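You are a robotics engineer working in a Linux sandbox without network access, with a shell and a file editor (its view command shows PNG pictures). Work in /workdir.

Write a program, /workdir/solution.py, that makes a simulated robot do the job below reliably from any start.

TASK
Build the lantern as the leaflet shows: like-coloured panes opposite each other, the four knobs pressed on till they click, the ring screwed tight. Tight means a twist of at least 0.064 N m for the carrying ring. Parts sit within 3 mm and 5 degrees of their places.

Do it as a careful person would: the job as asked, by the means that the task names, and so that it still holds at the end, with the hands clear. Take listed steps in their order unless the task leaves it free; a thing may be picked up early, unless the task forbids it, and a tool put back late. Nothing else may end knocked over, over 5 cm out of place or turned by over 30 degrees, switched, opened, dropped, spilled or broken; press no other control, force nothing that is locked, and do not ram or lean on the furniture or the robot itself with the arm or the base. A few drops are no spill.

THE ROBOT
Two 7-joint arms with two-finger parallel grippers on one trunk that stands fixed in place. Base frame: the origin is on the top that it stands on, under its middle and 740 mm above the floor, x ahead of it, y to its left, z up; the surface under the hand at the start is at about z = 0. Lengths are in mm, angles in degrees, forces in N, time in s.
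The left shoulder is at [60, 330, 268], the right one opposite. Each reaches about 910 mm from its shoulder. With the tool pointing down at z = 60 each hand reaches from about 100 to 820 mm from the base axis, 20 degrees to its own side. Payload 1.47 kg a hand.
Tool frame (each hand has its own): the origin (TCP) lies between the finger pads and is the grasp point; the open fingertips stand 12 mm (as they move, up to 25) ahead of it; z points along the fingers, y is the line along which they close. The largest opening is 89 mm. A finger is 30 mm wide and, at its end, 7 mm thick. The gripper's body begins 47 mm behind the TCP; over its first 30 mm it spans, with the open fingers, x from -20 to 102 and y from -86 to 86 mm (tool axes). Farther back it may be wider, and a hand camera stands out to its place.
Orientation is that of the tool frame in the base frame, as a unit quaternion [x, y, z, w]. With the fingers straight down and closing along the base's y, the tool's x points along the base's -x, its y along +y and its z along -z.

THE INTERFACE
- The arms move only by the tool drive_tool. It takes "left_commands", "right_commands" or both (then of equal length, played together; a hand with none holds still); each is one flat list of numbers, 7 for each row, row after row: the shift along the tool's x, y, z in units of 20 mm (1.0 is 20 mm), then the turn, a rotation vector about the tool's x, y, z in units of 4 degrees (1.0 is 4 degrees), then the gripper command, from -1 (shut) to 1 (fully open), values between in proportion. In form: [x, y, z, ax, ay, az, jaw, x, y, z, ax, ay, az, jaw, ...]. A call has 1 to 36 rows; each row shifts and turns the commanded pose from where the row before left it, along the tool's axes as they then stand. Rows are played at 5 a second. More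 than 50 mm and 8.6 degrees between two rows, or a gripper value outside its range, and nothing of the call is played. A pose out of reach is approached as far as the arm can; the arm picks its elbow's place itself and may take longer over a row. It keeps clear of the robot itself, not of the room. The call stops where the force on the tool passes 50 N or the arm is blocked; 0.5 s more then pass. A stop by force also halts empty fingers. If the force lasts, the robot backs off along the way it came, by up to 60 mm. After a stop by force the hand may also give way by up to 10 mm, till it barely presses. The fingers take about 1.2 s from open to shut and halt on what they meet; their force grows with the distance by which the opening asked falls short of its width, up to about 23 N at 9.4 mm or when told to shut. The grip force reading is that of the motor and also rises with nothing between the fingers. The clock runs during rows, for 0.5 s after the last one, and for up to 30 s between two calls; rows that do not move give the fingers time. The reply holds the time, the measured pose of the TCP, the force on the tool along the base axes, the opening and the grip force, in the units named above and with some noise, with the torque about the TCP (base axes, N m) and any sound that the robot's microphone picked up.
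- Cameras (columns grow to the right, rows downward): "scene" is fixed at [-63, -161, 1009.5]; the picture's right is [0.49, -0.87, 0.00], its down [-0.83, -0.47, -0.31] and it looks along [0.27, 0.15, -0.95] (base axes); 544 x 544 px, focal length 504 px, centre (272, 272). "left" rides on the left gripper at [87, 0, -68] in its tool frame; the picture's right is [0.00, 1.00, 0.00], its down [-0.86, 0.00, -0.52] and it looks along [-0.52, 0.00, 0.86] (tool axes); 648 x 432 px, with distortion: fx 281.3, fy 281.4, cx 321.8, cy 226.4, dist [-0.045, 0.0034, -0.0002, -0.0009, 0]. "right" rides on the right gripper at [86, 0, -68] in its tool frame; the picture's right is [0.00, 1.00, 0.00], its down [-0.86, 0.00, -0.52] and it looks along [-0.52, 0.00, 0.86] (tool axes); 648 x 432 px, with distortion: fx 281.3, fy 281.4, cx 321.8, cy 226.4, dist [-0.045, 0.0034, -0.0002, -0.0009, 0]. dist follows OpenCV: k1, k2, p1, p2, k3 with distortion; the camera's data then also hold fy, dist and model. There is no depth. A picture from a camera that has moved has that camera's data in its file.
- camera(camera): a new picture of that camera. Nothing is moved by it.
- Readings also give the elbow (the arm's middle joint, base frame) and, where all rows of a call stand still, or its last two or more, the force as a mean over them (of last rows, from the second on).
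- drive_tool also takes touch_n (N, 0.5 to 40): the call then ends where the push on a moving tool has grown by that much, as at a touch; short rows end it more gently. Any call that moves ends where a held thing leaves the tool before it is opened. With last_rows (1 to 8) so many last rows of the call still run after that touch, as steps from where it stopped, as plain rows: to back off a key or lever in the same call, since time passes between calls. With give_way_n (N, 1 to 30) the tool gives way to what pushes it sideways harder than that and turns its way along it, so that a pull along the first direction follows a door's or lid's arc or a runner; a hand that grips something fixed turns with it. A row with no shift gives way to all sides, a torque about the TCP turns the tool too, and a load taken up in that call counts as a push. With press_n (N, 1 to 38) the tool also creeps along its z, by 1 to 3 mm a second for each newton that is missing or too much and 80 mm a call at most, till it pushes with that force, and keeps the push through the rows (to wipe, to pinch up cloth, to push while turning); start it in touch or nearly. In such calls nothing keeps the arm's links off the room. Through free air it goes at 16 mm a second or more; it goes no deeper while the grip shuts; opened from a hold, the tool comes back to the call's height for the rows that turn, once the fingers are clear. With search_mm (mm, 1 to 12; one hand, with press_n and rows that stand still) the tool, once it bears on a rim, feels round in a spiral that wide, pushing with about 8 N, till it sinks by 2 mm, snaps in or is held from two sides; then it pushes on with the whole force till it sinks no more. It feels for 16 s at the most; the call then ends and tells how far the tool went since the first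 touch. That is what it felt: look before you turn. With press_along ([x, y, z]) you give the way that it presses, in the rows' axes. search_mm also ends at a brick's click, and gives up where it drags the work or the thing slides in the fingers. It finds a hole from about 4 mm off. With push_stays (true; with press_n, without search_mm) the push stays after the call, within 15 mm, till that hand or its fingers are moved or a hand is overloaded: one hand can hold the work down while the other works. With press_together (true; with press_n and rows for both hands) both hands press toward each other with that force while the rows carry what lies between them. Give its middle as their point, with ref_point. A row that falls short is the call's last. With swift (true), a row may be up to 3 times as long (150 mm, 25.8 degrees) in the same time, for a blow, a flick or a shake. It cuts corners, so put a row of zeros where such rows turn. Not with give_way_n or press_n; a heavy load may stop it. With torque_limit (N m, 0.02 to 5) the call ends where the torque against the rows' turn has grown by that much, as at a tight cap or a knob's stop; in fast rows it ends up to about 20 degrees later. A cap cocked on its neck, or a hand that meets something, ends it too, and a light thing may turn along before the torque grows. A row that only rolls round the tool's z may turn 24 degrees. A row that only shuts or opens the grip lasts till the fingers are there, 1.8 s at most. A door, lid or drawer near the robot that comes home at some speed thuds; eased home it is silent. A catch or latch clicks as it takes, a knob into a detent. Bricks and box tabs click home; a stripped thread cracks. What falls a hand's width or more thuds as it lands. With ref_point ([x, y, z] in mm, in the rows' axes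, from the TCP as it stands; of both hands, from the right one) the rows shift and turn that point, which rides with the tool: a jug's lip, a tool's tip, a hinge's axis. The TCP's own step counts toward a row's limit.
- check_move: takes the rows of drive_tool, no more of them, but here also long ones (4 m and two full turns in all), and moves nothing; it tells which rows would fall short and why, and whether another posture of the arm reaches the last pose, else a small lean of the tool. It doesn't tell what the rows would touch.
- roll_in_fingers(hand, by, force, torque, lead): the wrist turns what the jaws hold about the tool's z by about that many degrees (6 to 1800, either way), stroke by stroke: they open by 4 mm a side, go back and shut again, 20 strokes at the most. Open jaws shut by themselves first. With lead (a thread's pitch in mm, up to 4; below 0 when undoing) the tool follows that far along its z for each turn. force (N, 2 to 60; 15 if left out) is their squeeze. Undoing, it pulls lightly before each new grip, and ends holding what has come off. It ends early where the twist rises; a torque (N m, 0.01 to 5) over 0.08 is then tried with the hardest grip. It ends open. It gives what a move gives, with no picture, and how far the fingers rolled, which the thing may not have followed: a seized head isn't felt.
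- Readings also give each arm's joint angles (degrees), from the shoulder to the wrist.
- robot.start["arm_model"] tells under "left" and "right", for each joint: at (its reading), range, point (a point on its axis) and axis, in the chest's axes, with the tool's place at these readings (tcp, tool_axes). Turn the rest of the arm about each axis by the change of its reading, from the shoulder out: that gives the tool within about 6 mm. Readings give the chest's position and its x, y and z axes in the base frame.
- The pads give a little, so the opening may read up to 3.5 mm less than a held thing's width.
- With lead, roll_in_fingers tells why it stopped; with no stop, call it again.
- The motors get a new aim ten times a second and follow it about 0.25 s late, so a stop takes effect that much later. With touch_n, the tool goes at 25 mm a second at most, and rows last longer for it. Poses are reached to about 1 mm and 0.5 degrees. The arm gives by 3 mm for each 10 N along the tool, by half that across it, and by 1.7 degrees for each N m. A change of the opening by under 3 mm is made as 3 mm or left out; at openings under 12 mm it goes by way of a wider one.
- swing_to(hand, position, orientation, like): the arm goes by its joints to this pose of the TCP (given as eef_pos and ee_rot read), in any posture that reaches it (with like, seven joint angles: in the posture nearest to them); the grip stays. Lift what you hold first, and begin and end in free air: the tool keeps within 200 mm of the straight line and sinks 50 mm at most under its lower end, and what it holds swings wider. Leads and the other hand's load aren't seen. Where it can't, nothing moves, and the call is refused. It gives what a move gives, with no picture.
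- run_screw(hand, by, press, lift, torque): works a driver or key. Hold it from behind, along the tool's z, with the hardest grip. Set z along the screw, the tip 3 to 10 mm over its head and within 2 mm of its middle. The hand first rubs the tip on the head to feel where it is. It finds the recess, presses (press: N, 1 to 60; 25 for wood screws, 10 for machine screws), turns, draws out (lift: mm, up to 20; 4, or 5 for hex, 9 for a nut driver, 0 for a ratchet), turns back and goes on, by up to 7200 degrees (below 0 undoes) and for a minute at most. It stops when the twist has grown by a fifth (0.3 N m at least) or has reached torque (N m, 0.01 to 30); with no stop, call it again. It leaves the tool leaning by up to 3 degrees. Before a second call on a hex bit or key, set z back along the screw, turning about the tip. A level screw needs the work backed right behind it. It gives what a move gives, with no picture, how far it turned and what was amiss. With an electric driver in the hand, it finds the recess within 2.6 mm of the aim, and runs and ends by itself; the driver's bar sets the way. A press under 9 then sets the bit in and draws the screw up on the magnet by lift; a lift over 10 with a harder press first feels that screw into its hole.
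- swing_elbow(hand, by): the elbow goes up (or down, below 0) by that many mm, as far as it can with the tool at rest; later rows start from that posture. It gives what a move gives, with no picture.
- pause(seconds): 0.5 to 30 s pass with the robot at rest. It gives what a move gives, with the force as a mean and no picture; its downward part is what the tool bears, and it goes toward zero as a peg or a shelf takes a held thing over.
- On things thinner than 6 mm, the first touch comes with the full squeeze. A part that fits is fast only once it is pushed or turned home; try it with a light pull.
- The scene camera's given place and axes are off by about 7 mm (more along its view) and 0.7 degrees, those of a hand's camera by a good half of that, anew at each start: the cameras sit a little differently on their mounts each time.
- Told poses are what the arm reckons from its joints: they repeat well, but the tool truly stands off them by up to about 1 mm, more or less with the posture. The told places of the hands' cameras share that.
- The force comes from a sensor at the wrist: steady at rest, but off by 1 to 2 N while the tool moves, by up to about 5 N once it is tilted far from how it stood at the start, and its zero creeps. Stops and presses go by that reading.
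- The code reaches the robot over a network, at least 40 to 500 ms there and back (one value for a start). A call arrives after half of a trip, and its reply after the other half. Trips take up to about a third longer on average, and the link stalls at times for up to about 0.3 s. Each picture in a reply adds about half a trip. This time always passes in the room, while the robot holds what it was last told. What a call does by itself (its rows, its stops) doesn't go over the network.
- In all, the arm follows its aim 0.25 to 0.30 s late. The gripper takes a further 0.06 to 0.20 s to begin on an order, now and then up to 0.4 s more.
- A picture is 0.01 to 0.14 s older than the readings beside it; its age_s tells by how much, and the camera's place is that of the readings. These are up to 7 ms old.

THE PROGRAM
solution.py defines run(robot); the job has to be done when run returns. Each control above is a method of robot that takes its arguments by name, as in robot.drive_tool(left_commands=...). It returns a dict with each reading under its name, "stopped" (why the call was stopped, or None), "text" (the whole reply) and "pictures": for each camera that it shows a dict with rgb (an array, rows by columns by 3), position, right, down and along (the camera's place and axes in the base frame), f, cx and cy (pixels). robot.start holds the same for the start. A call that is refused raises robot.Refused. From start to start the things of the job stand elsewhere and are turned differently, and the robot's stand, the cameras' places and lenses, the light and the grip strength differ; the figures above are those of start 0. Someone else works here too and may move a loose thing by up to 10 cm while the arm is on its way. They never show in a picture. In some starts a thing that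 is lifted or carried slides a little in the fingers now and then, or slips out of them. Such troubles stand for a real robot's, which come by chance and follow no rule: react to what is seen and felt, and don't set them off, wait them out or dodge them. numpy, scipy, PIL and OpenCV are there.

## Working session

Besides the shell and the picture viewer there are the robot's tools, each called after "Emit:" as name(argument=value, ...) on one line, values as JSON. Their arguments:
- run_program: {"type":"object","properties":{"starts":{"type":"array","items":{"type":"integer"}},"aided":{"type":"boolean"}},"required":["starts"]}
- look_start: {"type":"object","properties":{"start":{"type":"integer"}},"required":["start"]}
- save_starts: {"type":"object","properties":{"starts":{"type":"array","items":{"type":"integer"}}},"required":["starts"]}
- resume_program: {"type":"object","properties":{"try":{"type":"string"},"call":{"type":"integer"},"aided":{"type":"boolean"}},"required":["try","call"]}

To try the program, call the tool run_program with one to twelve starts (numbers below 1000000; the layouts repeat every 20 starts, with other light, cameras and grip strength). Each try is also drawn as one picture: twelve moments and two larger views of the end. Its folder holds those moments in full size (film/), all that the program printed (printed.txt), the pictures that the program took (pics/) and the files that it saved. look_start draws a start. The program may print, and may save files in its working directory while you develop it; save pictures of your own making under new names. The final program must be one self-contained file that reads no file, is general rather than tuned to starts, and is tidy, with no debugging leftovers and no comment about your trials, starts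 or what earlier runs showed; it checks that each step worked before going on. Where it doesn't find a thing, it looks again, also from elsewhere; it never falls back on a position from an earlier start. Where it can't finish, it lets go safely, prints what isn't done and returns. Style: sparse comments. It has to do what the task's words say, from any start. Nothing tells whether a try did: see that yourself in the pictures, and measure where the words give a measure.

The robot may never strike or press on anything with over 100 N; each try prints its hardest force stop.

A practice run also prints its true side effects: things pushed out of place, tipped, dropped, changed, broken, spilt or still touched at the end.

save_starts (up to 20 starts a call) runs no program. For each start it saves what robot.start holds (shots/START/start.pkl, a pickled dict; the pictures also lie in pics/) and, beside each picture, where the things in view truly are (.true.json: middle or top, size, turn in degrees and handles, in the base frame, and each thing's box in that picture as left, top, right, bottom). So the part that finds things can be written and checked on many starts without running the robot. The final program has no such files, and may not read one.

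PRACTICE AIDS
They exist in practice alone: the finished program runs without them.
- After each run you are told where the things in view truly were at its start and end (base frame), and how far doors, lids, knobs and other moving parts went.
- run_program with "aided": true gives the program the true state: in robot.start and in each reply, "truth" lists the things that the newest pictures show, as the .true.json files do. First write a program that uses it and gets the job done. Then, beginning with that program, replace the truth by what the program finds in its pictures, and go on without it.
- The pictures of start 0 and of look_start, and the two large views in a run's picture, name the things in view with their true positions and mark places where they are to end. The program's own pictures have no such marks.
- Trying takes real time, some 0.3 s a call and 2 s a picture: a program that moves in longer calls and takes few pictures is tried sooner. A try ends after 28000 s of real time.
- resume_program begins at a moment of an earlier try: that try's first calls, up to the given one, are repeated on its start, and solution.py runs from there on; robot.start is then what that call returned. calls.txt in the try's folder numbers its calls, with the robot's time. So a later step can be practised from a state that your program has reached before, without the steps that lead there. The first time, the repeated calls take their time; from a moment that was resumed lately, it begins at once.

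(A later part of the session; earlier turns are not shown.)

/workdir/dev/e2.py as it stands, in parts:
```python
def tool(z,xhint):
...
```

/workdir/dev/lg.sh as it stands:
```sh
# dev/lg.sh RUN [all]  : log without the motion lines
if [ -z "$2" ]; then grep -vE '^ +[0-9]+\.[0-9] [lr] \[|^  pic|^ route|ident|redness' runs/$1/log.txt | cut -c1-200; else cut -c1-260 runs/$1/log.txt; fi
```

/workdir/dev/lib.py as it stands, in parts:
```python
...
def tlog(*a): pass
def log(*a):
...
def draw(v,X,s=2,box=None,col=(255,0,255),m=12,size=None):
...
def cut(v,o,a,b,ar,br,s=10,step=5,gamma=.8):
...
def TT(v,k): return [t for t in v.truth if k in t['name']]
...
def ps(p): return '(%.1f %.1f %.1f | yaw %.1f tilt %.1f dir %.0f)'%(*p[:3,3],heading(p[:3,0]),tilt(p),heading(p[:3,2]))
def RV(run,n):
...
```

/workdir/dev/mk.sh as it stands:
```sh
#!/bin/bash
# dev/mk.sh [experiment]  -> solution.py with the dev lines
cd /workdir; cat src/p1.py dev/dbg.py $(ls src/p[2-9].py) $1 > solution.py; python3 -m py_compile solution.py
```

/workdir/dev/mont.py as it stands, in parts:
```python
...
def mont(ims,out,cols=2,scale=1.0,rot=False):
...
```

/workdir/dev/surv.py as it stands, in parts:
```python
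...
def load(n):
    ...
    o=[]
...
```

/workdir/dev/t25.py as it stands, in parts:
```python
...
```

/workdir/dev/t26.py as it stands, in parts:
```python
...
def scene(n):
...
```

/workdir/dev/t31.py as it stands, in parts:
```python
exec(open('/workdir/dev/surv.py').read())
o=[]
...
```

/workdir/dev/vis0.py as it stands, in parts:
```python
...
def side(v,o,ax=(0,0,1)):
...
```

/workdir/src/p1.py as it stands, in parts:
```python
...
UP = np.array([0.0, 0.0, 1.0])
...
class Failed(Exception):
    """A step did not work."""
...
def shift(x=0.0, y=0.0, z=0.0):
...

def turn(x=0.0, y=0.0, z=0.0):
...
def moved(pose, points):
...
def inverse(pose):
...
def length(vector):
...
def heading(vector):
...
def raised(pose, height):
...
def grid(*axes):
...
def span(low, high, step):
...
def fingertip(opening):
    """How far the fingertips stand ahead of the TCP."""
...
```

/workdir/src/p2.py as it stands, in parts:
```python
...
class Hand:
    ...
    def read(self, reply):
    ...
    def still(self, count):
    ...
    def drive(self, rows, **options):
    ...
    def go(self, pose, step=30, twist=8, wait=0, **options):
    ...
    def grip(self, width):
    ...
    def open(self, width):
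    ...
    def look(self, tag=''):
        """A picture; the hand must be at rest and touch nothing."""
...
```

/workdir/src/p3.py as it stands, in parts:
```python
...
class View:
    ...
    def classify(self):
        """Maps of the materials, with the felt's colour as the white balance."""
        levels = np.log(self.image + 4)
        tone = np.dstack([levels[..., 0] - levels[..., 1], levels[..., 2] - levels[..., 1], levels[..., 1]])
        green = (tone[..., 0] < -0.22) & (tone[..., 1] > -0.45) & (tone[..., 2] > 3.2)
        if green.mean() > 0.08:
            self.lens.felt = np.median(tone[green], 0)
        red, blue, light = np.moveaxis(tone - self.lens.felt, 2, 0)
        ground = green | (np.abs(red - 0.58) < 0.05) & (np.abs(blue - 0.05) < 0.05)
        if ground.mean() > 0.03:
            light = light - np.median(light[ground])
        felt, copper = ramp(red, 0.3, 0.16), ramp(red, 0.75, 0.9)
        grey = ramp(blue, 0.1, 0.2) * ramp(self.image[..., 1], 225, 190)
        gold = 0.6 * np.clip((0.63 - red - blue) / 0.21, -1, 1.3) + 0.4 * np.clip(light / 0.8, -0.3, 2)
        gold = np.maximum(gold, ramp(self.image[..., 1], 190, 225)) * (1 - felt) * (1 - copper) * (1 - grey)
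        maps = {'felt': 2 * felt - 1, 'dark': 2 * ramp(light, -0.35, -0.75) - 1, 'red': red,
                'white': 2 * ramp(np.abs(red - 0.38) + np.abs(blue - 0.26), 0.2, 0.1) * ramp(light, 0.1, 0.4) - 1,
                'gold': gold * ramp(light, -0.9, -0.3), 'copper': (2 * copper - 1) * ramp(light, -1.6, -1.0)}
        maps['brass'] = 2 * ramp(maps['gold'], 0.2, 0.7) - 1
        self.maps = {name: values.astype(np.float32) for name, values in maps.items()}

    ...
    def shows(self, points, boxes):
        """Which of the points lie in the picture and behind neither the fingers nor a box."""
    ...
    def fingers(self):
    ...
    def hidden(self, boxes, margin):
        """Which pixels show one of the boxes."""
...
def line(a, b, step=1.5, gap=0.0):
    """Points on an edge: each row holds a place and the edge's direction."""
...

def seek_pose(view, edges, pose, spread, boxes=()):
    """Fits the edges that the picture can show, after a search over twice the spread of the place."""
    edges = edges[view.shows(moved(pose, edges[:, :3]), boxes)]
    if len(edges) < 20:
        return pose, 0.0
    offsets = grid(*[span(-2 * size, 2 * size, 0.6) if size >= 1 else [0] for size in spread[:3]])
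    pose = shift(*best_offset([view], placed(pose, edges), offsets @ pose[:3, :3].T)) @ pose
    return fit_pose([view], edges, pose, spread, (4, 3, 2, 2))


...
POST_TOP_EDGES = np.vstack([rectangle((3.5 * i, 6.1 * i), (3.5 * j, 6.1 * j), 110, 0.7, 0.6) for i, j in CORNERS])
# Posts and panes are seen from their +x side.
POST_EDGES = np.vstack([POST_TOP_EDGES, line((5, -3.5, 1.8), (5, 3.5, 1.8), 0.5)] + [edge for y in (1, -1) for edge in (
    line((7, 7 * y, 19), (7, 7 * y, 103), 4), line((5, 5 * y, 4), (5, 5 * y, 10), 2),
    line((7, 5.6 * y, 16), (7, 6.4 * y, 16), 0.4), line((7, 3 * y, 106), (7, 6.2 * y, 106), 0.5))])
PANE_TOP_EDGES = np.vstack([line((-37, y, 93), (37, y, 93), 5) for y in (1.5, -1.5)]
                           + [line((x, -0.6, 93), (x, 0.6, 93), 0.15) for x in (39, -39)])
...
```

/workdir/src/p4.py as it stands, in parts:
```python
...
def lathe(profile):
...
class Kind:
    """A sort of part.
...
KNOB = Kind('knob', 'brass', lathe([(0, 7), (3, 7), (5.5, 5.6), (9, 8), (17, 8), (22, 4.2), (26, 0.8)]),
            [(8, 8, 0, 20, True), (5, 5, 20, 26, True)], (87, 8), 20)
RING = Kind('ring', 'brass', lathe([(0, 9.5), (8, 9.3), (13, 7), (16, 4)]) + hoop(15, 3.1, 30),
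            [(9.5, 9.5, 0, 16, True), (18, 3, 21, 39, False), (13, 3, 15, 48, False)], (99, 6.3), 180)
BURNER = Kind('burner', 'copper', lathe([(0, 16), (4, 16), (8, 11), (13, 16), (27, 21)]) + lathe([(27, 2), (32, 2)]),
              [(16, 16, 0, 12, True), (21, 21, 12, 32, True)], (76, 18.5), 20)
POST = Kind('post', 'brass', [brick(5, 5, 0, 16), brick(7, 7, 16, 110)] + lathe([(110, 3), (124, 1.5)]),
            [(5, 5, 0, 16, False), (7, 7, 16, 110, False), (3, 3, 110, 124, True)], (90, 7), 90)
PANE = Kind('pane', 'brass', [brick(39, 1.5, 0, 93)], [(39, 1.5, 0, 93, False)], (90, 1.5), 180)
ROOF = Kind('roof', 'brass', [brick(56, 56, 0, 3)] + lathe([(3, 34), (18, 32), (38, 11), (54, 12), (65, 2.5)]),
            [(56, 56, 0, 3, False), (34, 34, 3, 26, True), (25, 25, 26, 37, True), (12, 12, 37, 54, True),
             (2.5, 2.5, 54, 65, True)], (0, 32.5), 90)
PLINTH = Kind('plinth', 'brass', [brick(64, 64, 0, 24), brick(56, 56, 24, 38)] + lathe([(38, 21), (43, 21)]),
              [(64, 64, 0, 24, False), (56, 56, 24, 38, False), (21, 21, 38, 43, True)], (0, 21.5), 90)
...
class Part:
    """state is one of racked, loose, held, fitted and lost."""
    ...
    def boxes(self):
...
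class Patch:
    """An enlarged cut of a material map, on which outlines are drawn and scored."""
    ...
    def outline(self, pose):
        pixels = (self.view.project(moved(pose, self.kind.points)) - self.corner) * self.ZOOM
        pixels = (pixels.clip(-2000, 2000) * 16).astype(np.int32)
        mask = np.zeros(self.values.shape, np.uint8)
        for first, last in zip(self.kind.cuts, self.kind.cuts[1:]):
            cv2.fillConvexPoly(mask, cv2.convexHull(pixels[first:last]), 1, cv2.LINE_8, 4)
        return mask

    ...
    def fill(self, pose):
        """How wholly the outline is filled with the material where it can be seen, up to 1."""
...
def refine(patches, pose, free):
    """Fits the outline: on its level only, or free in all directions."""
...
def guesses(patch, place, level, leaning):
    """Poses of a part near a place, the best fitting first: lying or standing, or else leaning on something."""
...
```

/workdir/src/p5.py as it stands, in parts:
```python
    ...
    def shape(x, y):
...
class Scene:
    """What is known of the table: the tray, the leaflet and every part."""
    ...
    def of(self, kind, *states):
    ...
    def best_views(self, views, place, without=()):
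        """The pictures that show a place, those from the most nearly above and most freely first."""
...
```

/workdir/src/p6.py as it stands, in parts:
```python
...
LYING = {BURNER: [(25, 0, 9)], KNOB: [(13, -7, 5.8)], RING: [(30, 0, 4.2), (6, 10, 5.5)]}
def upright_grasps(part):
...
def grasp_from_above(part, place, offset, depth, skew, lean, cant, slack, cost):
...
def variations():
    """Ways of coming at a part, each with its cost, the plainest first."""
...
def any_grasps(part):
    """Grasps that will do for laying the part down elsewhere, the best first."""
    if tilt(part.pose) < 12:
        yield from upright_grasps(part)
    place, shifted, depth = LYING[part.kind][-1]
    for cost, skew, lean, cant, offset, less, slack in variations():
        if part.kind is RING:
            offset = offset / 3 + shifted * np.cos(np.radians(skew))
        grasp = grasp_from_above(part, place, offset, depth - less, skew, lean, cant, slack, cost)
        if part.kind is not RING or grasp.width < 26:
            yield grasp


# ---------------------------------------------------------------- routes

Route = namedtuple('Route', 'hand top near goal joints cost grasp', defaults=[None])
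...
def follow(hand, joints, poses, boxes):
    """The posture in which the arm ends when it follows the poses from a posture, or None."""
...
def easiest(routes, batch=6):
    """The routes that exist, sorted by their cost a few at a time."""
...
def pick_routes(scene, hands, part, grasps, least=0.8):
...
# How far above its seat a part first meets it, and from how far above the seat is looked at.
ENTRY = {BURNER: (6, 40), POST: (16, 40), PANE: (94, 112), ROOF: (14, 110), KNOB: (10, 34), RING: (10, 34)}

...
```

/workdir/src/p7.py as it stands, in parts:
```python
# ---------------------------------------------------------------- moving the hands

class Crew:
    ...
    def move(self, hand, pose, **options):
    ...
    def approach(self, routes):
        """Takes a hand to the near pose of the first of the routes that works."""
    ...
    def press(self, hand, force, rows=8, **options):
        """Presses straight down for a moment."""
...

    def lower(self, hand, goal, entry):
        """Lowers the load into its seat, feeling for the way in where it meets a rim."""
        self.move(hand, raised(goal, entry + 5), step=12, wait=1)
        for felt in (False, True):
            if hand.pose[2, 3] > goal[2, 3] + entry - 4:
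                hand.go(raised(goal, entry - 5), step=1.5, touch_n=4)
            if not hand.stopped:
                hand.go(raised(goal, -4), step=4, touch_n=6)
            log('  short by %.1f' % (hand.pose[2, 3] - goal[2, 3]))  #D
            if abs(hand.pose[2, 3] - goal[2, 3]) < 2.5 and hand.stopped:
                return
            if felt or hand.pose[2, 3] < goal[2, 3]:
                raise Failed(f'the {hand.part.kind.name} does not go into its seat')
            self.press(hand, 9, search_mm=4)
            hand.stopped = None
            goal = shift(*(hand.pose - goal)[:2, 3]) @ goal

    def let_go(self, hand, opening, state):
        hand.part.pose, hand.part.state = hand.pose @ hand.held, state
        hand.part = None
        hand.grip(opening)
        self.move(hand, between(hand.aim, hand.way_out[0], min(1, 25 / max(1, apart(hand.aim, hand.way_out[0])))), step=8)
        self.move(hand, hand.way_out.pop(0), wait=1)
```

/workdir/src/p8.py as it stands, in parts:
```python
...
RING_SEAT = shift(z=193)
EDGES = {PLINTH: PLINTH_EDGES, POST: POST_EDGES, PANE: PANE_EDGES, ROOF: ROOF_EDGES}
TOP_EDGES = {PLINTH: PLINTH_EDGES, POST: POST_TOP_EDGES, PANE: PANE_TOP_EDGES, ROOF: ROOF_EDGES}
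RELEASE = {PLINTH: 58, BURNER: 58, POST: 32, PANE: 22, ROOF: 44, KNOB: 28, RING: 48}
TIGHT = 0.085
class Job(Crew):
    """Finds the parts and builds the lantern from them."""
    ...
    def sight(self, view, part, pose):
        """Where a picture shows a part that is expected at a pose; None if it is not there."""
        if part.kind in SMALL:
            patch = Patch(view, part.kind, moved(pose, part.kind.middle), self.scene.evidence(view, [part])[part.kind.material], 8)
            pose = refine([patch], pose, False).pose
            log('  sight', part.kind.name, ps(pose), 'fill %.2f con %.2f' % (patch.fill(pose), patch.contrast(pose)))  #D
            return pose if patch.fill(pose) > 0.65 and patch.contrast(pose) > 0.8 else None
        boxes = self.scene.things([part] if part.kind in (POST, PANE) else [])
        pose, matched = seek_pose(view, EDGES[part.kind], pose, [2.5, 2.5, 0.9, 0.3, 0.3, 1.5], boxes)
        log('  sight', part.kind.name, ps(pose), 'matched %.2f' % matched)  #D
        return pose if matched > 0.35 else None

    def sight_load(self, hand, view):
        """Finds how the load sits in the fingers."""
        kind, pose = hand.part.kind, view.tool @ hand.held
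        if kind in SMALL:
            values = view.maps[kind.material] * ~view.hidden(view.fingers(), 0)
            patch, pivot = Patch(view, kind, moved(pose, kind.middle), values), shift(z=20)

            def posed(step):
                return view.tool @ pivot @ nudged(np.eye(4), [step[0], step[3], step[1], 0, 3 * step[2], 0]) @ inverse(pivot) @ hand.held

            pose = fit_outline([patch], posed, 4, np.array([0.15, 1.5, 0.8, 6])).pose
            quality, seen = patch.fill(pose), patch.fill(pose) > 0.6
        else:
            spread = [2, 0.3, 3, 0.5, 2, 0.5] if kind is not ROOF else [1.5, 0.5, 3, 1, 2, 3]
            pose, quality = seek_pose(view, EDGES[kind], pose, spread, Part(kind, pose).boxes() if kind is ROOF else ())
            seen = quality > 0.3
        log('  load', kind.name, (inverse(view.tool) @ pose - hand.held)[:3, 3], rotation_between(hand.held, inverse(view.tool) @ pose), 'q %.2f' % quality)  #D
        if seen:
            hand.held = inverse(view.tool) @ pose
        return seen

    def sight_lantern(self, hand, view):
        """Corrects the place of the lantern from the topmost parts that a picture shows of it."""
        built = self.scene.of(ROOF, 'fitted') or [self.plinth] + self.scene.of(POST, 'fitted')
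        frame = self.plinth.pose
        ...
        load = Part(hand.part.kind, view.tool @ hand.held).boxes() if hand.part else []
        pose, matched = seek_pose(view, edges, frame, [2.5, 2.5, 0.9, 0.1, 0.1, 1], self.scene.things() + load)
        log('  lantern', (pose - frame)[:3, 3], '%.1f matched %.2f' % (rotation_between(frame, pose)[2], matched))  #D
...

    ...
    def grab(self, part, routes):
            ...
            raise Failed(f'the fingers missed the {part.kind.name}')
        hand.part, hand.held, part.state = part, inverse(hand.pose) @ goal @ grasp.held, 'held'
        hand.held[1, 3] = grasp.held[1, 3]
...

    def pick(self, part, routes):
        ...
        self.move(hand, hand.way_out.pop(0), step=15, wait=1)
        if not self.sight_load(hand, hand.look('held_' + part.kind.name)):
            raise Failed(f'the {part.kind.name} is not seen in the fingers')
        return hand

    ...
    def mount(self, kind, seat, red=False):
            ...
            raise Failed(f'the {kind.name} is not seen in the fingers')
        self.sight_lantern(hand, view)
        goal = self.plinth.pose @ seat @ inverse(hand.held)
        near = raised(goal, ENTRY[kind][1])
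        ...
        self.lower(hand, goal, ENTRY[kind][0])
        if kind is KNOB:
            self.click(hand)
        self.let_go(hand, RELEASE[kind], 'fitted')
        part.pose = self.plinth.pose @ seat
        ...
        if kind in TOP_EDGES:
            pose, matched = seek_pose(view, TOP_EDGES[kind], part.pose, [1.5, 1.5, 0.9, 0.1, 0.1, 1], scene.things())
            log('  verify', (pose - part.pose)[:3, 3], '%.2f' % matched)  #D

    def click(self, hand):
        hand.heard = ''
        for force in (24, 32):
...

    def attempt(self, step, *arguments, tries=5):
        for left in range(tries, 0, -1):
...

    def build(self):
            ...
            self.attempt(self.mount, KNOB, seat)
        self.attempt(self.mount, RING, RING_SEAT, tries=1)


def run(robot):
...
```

View /workdir/pics/a.png

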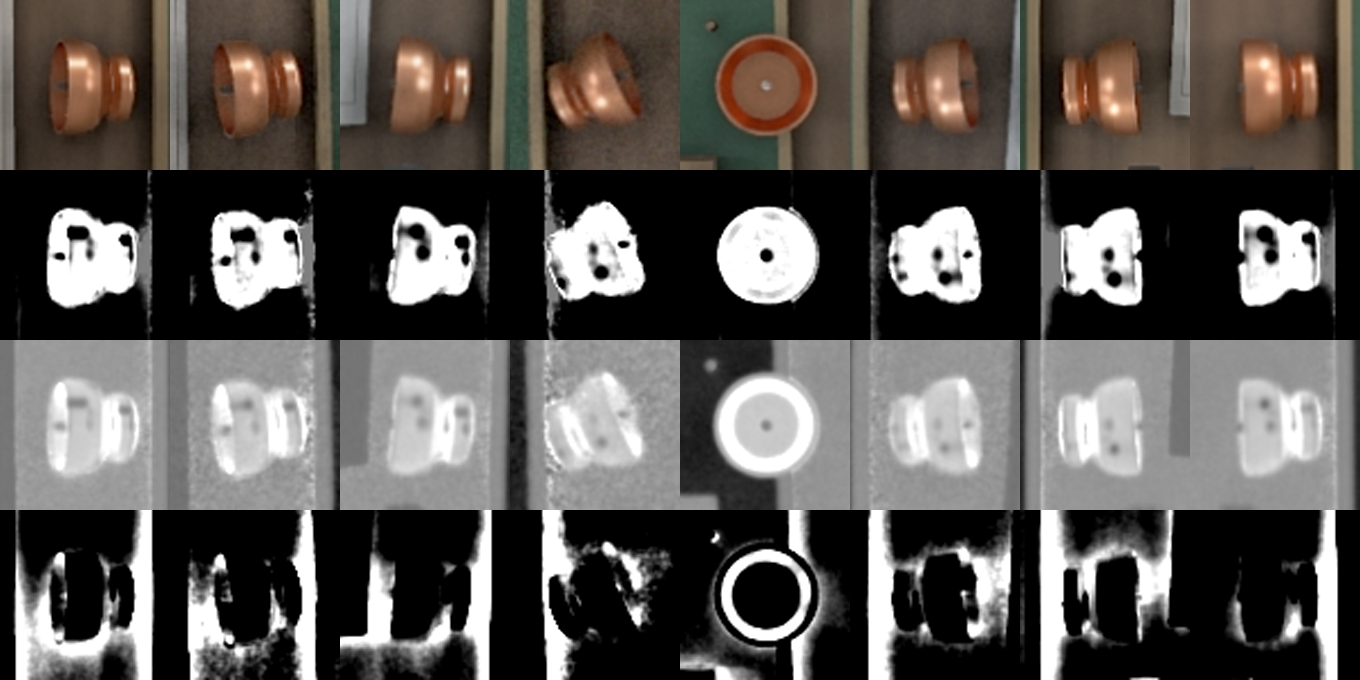

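```bash
cd /workdir && cat > dev/t32.py <<'E'
exec(open('/workdir/dev/surv.py').read())
o=[]
for n in (27,38,39,35):
    S,V,C,T=load(n);t=[t for t in T if 'burner' in t['name']][0];c=np.array(t['centre']);v=S.best_views(V+C,c)[0]
    P=Patch(v,BURNER,c,v.maps['copper']);g=refine([P],guesses(P,c,0,False)[0].pose,False);d=heading(g.pose[:3,2])
    pose=BURNER.pose(c,d,t['tilt']);print(t,ps(g.pose))
    o.append(cut(v,pose[:3,3],pose[:3,2],pose[:3,0],(-5,37),(-25,25),7,gamma=.7))
mont(o,'pics/a.png',4)
E
python3 dev/t32.py
```

```text
{'name': 'copper oil burner', 'centre': [488.0, 229.0, 19.0], 'size': [42.0, 42.0, 32.0], 'yaw': 50.0, 'tilt': 76, 'foot_top_z': [-11.0, 49.0]} (490.3 216.7 14.6 | yaw -167.9 tilt 76.0 dir 102)
{'name': 'copper oil burner', 'centre': [479.0, -171.0, 19.0], 'size': [42.0, 42.0, 32.0], 'yaw': -81.0, 'tilt': 76, 'foot_top_z': [-12.0, 49.0]} (464.2 -172.3 14.6 | yaw 96.1 tilt 76.0 dir 6)
{'name': 'copper oil burner', 'centre': [478.0, 171.0, 18.0], 'size': [42.0, 42.0, 32.0], 'yaw': 42.0, 'tilt': 76, 'foot_top_z': [-9.0, 46.0]} (465.7 170.0 14.6 | yaw 93.4 tilt 76.0 dir 3)
{'name': 'copper oil burner', 'centre': [434.0, -80.0, 18.0], 'size': [42.0, 42.0, 32.0], 'yaw': 111.0, 'tilt': 77, 'foot_top_z': [-14.0, 51.0]} (421.9 -81.8 14.6 | yaw 97.8 tilt 76.0 dir 8)
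```

View /workdir/pics/a.png

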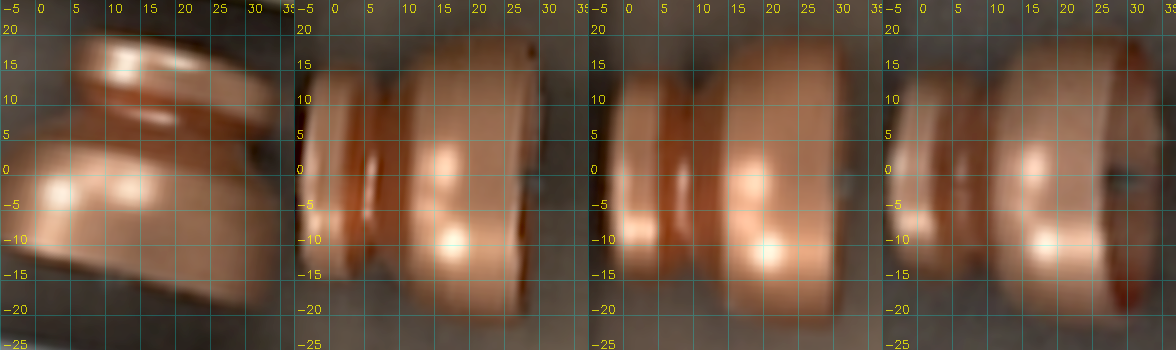

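```bash
cd /workdir && cat > dev/rep.py <<'E'
def rep(f,*pairs):
    f='/workdir/src/%s.py'%f;s=open(f).read()
    for a,b in zip(pairs[::2],pairs[1::2]):
        assert s.count(a)==1,(f,s.count(a),a)
        s=s.replace(a,b)
    open(f,'w').write(s)
def between(f,a,b,new):
    f='/workdir/src/%s.py'%f;s=open(f).read();i=s.index(a);j=s.index(b,i) if b else len(s)
    open(f,'w').write(s[:i]+new+s[j:])
E
python3 - <<'E'
exec(open('/workdir/dev/rep.py').read())
rep('p4',"lathe([(0, 16), (4, 16), (8, 11), (13, 16), (27, 21)]) + lathe([(27, 2), (32, 2)]),\n","\n              lathe([(32, 2), (30, 21), (20, 20.3), (14.5, 17.8), (11, 14), (8.5, 11), (5, 15), (0, 14.7)]),\n",
"Kind('burner', 'copper', \n","Kind('burner', 'copper',\n",
"        for first, last in zip(self.kind.cuts, self.kind.cuts[1:]):\n","""        # A standing burner's wall mirrors the ground: only its top counts.
        cuts = self.kind.cuts[:2] if self.kind is BURNER and pose[2, 2] > 0.95 else self.kind.cuts
        for first, last in zip(cuts, cuts[1:]):
""")
rep('p3',"        maps['brass'] = 2","""        for outline in cv2.findContours((maps['copper'] > 0.3).astype(np.uint8), cv2.RETR_EXTERNAL, cv2.CHAIN_APPROX_SIMPLE)[0]:
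            cv2.drawContours(maps['copper'], [outline], -1, 1, cv2.FILLED)
        maps['brass'] = 2""",
'''def seek_pose(view, edges, pose, spread, boxes=()):
    """Fits the edges that the picture can show, after a search over twice the spread of the place."""''','''def seek_pose(view, edges, pose, reach, spread, boxes=()):
    """Fits the edges that the picture can show, after a search so far along each of the pose's axes."""''',
"grid(*[span(-2 * size, 2 * size, 0.6) if size >= 1 else [0] for size in spread[:3]])","grid(*[span(-size, size, 0.6) for size in reach])")
between('p6',"    place, shifted, depth = LYING[part.kind][-1]","# ------","""    for cost, skew, lean, cant, offset, less, slack in variations():
        for place, shifted, depth in LYING[part.kind]:
            by_socket = part.kind is RING and shifted
            aside = offset / 3 + shifted * np.cos(np.radians(skew)) if by_socket else offset
            grasp = grasp_from_above(part, place, aside, depth - less, skew, lean, cant, slack, cost)
            if grasp.width < 26 if by_socket else not (part.kind is RING and part.leaning and abs(skew) != 90):
                yield grasp


""")
rep('p6',"POST: (16, 40), PANE: (94, 112)","POST: (16, 48), PANE: (94, 122)")
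rep('p8',"""        pose, matched = seek_pose(view, EDGES[part.kind], pose, [2.5, 2.5, 0.9, 0.3, 0.3, 1.5], boxes)""",
"""        reach, spread = ((0, 4, 0), (0.1, 2, 0.1)) if part.kind is PANE else ((5, 5, 0), (2.5, 2.5, 0.9))
        pose, matched = seek_pose(view, EDGES[part.kind], pose, reach, [*spread, 0.1, 0.1, 1], boxes)""",
"            values = view.maps[kind.material] * ~view.hidden(view.fingers(), 0)\n",
"""            mirrored = view.maps['dark'].clip(0) * (view.maps['felt'] < 0) * 1.3 - 1
            values = np.maximum(view.maps[kind.material], mirrored) * ~view.hidden(view.fingers(), 0)
""",
"patch.fill(pose), patch.fill(pose) > 0.6","patch.fill(pose), patch.fill(pose) > 0.4",
"""            spread = [2, 0.3, 3, 0.5, 2, 0.5] if kind is not ROOF else [1.5, 0.5, 3, 1, 2, 3]
            pose, quality = seek_pose(view, EDGES[kind], pose, spread, Part(kind, pose).boxes() if kind is ROOF else ())
""","""            pose, quality = seek_pose(view, EDGES[kind], pose, *PLAY[kind], Part(kind, pose).boxes() if kind is ROOF else ())
""",
"RELEASE = {","""# How far a part may be off in the fingers: the reach of the search and the spread of the fit.
PLAY = {POST: ((0, 0, 18), (0.02, 0.1, 5, 0.05, 0.02, 0.1)), PANE: ((4, 0, 16), (2, 0.3, 3, 0.5, 2, 0.5)),
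        ROOF: ((3, 0, 8), (1.5, 0.5, 3, 1, 2, 3))}
RELEASE = {""",
"frame, [2.5, 2.5, 0.9, 0.1, 0.1, 1], self","frame, (5, 5, 0), [2.5, 2.5, 0.9, 0.1, 0.1, 1], self",
"part.pose, [1.5, 1.5, 0.9, 0.1, 0.1, 1], scene","part.pose, (3, 3, 0), [1.5, 1.5, 0.9, 0.1, 0.1, 1], scene",
"""        if kind is KNOB:
            self.click(hand)
""","",
"""            log('  verify', (pose - part.pose)[:3, 3], '%.2f' % matched)  #D
""","""            log('  verify', (pose - part.pose)[:3, 3], '%.2f' % matched)  #D
        if kind is KNOB:
            self.click(hand, part)
""",
"        self.attempt(self.mount, RING, RING_SEAT, tries=1)\n","        self.attempt(self.mount, RING, RING_SEAT, tries=1)\n        self.attempt(self.screw_ring, tries=1)\n",
"        if not self.sight_load(hand, hand.look('held_' + part.kind.name)):\n","        view = hand.look('held_' + part.kind.name)\n        seen = self.sight_load(hand, view)\n        tlog(view, Part(part.kind, view.tool @ hand.held, state='held'))  #D\n        if not seen:\n",
"        self.sight_lantern(hand, view)\n","        tlog(view, Part(kind, view.tool @ hand.held, state='held'))  #D\n        self.sight_lantern(hand, view)\n")
between('p8',"    def click(self","    def attempt(",'''    def click(self, hand, knob):
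        """Presses a knob home with the side of the shut fingers."""
        hand.grip(0)
        contact = moved(hand.aim, (-15, 0, fingertip(0) - 12))
        goal = shift(*(moved(knob.pose, UP * 26) - contact)) @ hand.aim
        hand.way_out.insert(0, raised(goal, 12))
        self.move(hand, raised(goal, 12))
        hand.go(raised(goal, -4), step=2, touch_n=4)
        log('  tip at %.1f' % (hand.pose[2, 3] - goal[2, 3]))  #D
        if not hand.stopped:
            raise Failed('the knob is not on its pin')
        for force in (25, 32, 38):
            hand.heard = ''
            self.press(hand, force)
            if hand.heard:
                knob.pose = raised(knob.pose, -2)
                return
        raise Failed('the knob does not click')

    def screw_ring(self):
        ring, = self.scene.of(RING)

        def turns(route):
            poses = [route.top @ turn(z=angle) for angle in range(0, 200, 24)]
            return follow(route.hand, route.joints, poses, []) is not None

        route = self.approach(filter(turns, easiest(pick_routes(self.scene, self.hands, ring, upright_grasps(ring)))))
        hand = route.hand
        hand.open(46)
        view = hand.look('ring')
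        self.sight_lantern(hand, view)
        tlog(view, ring)  #D
        goal = shift(*(ring.pose - route.goal @ route.grasp.held)[:3, 3]) @ route.goal
        hand.way_out.insert(0, raised(goal, 50))
        self.move(hand, raised(goal, 50))
        self.move(hand, goal, step=5, touch_n=4)
        for stroke in range(12):
            hand.grip(0)
            hand.drive(hand.still(2))
            for part in range(3):
                hand.go(hand.aim @ shift(z=0.14) @ turn(z=60), twist=10, torque_limit=TIGHT)
                if hand.stopped:
                    break
            stopped = hand.stopped
            hand.drive(hand.still(3))
            hand.grip(46)
            tlog(hand.look('stroke'), ring)  #D
            if stopped:
                return
            hand.go(hand.aim @ turn(z=-90), twist=22)
            hand.go(hand.aim @ turn(z=-90), twist=22)

''')
E
cat >> dev/lib.py <<'E'
KINDS={k.name:k for k in (KNOB,RING,BURNER,POST,PANE,ROOF,PLINTH)}
def SC(v):
    S=Scene([(60,330),(60,-330)]);S.tray=v.scene['tray'];S.leaflet=v.scene['leaflet']
    for k,p,s,l,r in v.scene['parts']: S.parts.append(Part(KINDS[k],p,state=s));S.parts[-1].leaning=l;S.parts[-1].red=r
    return S
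E
cat > dev/t33.py <<'E'
exec(open('/workdir/dev/lib.py').read())
for run,ns in (('013_start46',(32,33,36,37,40,41,44,45,46)),('013_start41',(32,33,34,35,36,37))):
  for n in ns:
    v=RV(run,n);t=min(TT(v,'post'),key=lambda t:length(v.tool[:2,3]-t['centre'][:2]))
    held=turn(x=180)@shift(z=-75-fingertip(14));P=v.tool@held
    Q,m=seek_pose(v,POST_EDGES,P,*PLAY[POST])
    print(n,moved(inverse(v.tool),t['centre'])-moved(held,POST.middle),(inverse(v.tool)@Q-held)[:3,3],round(m,2))
E
python3 dev/t33.py;  python3 dev/t25.py 2>&1 | grep -oE '^[0-9]+|bL? [0-9.]+ t[-+0-9]+ d[-+0-9]+' | tr '\n' ' '
```

```text
32 [ 0.7  -0.71 -0.78] [-0.    0.   -0.61] 0.45
33 [ 1.03 -0.7   2.12] [ 0.   -0.02  0.8 ] 0.37
36 [ 1.51 -0.12  0.01] [-0.   -0.03  0.1 ] 0.42
37 [ 1.65 -0.37  0.42] [0.   0.02 0.09] 0.45
40 [ 0.74  0.04 12.98] [ 0.    0.04 13.35] 0.53
41 [ 2.02 -0.25 14.55] [ 0.   -0.   14.38] 0.6
44 [ 0.52 -0.59  0.17] [-0.   -0.03 -0.91] 0.36
45 [ 0.8  -0.37  0.  ] [ 0.    0.01 -0.91] 0.46
46 [ 0.7  -0.73 -1.65] [-0.    0.01 -2.2 ] 0.45
32 [ 0.36 -0.22 -0.02] [ 0.   -0.03 -0.76] 0.6
33 [-0.17 -0.18 -0.09] [ 0.   -0.01 -0.7 ] 0.6
34 [-1.12 -0.7  -1.82] [-0.   -0.04 -8.79] 0.44
35 [-2.29  0.27 -4.02] [ 0.   -0.04 -2.66] 0.28
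36 [-2.43  0.12 -3.1 ] [ 0.   -0.02 -0.03] 0.23
37 [-2.95 -0.62 -3.26] [0.   0.04 3.99] 0.32
20 b 2.3 t+1 d+160 21 b 1.5 t+0 d-100 22 b 1.5 t+0 d-123 23 b 1.3 t+0 d-60 24 b 0.2 t+0 d-21 25 b 1.1 t+0 d+178 26 b 0.5 t+0 d-103 27 b 0.8 t+0 d+34 28 b 1.9 t+0 d+178 29 b 0.5 t+0 d+128 30 b 1.8 t+0 d-158 31 b 0.4 t+0 d-56 32 b 0.6 t+0 d+93 34 b 1.3 t+0 d-148 35 b 1.0 t-1 d-15 36 b 0.3 t+0 d-28 38 b 2.1 t+0 d+174 39 b 0.9 t+0 d+50 
```

```bash
cd /workdir && cat > dev/t30.py <<'E'
exec(open('/workdir/dev/lib.py').read())
o=[]
for run,n,dz in (('013_start41',32,-.7),('013_start46',40,13.35)):
    v=RV(run,n);held=turn(x=180)@shift(z=-75-fingertip(14)-dz);P=v.tool@held
    E=POST_EDGES[v.shows(moved(P,POST_EDGES[:,:3]),[])]
    o.append(draw(v,moved(P,E[:,:3]),5,(285,290,365,420)))
    v.rgb=(255*(v.rgb/255)**.6).astype(np.uint8)
    o.append(cut(v,moved(P,(7,0,0)),P[:3,1],P[:3,2],(-12,12),(-8,32),16,gamma=1))
mont([np.hstack([cv2.copyMakeBorder(i,0,650-i.shape[0],0,0,0) for i in o])],'pics/a.png',1,.85)
E
python3 dev/t30.py
```

```text
(no output)
```

View /workdir/pics/a.png

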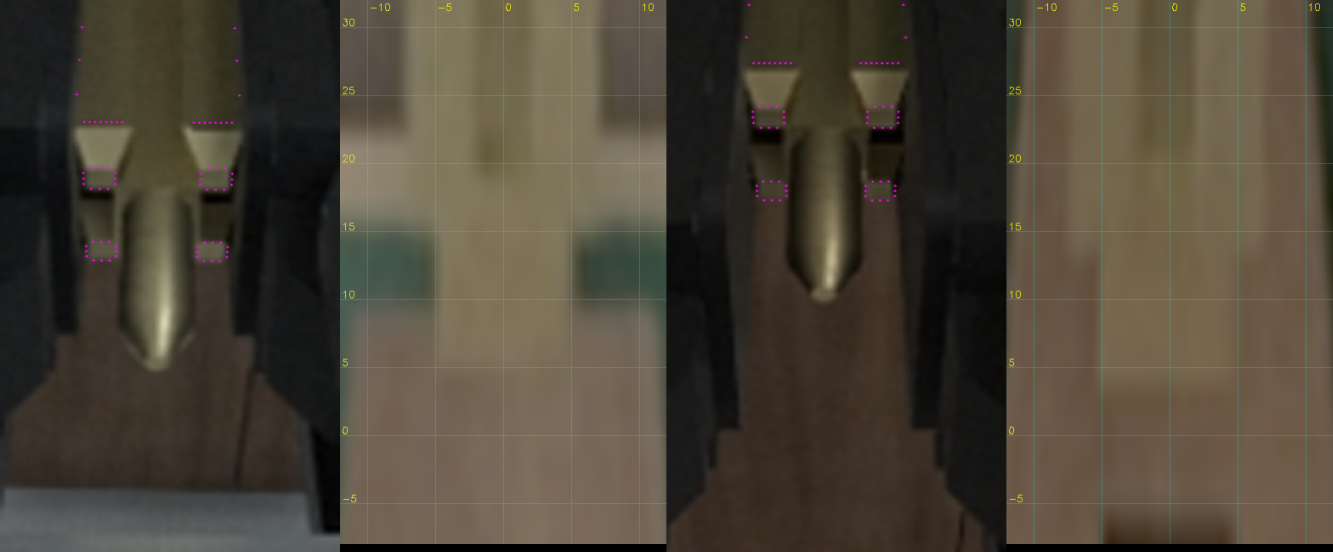

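```bash
cd /workdir && python3 - <<'E'
exec(open('/workdir/dev/rep.py').read())
between('p3',"POST_EDGES = np","PANE_TOP_EDGES =","""POST_EDGES = np.vstack([POST_TOP_EDGES] + [edge for y in (1, -1) for edge in (
    line((7, 7 * y, 40), (7, 7 * y, 75), 5), line((7, 2.6 * y, 106.5), (7, 6.4 * y, 106.5), 0.4),
    line((7, 7 * y, 106.5), (6.1, 6.1 * y, 110), 0.7, 0.5), line((7, 2 * y, 106.5), (6.1, 3.5 * y, 110), 0.7, 0.5))])
""")
between('p7',"    def lower(self","    def let_go(",'''    def lower(self, hand, goal, entry):
        """Lowers the load into its seat; where it meets a rim, it tries a little to either side."""
        across = np.cross(UP, goal[:3, 1])
        for offset in (0, 3, -3, 6, -6):
            seat = shift(*across * offset) @ goal
            hand.go(raised(seat, entry + 4), step=5, touch_n=4)
            if not hand.stopped:
                hand.go(raised(seat, entry - 5), step=1.5, touch_n=4)
            if not hand.stopped:
                hand.go(raised(seat, -4), step=4, touch_n=6)
            log('  short by %.1f' % (hand.pose[2, 3] - goal[2, 3]))  #D
            if 2.5 < hand.pose[2, 3] - goal[2, 3] < entry - 3:
                self.press(hand, 11, 12)
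                log('  pressed, short by %.1f' % (hand.pose[2, 3] - goal[2, 3]))  #D
            short = hand.pose[2, 3] - goal[2, 3]
            if abs(short) < 2.5:
                return
            self.move(hand, raised(hand.aim, max(entry + 4 - short, 4)), step=4)
            if not -2.5 < short < entry + 3:
                break
        raise Failed(f'the {hand.part.kind.name} does not go into its seat')

''')
rep('p8',"(0.02, 0.1, 5, 0.05, 0.02, 0.1)","(0.1, 0.1, 5, 0.02, 0.02, 0.1)")
E
python3 dev/t33.py; dev/mk.sh
```

```text
32 [ 0.7  -0.71 -0.78] [-0.02 -0.04 -0.64] 0.76
33 [ 1.03 -0.7   2.12] [-0.02  0.07  1.4 ] 0.72
36 [ 1.51 -0.12  0.01] [-0.01 -0.05  0.08] 0.74
37 [ 1.65 -0.37  0.42] [-0.01 -0.03  0.06] 0.79
40 [ 0.74  0.04 12.98] [-0.01 -0.01 13.07] 0.84
41 [ 2.02 -0.25 14.55] [-0.01  0.   14.38] 0.86
44 [ 0.52 -0.59  0.17] [-0.02 -0.05 -1.38] 0.61
45 [ 0.8  -0.37  0.  ] [-0.01 -0.02 -1.4 ] 0.61
46 [ 0.7  -0.73 -1.65] [-0.02  0.01 -2.38] 0.63
32 [ 0.36 -0.22 -0.02] [-0.01 -0.01 -0.76] 0.74
33 [-0.17 -0.18 -0.09] [-0.01 -0.01 -0.71] 0.8
34 [-1.12 -0.7  -1.82] [ 0.01  0.05 -0.55] 0.79
35 [-2.29  0.27 -4.02] [ 0.01 -0.04  1.83] 0.56
36 [-2.43  0.12 -3.1 ] [ 0.   -0.02 -7.37] 0.31
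37 [-2.95 -0.62 -3.26] [-0.   -0.    0.58] 0.37
```

```bash
cd /workdir && python3 - <<'E'
exec(open('/workdir/dev/rep.py').read())
rep('p8',"inverse(hand.pose) @ goal @ grasp.held","inverse(hand.aim) @ goal @ grasp.held")
E
dev/mk.sh
```

```text
(no output)
```

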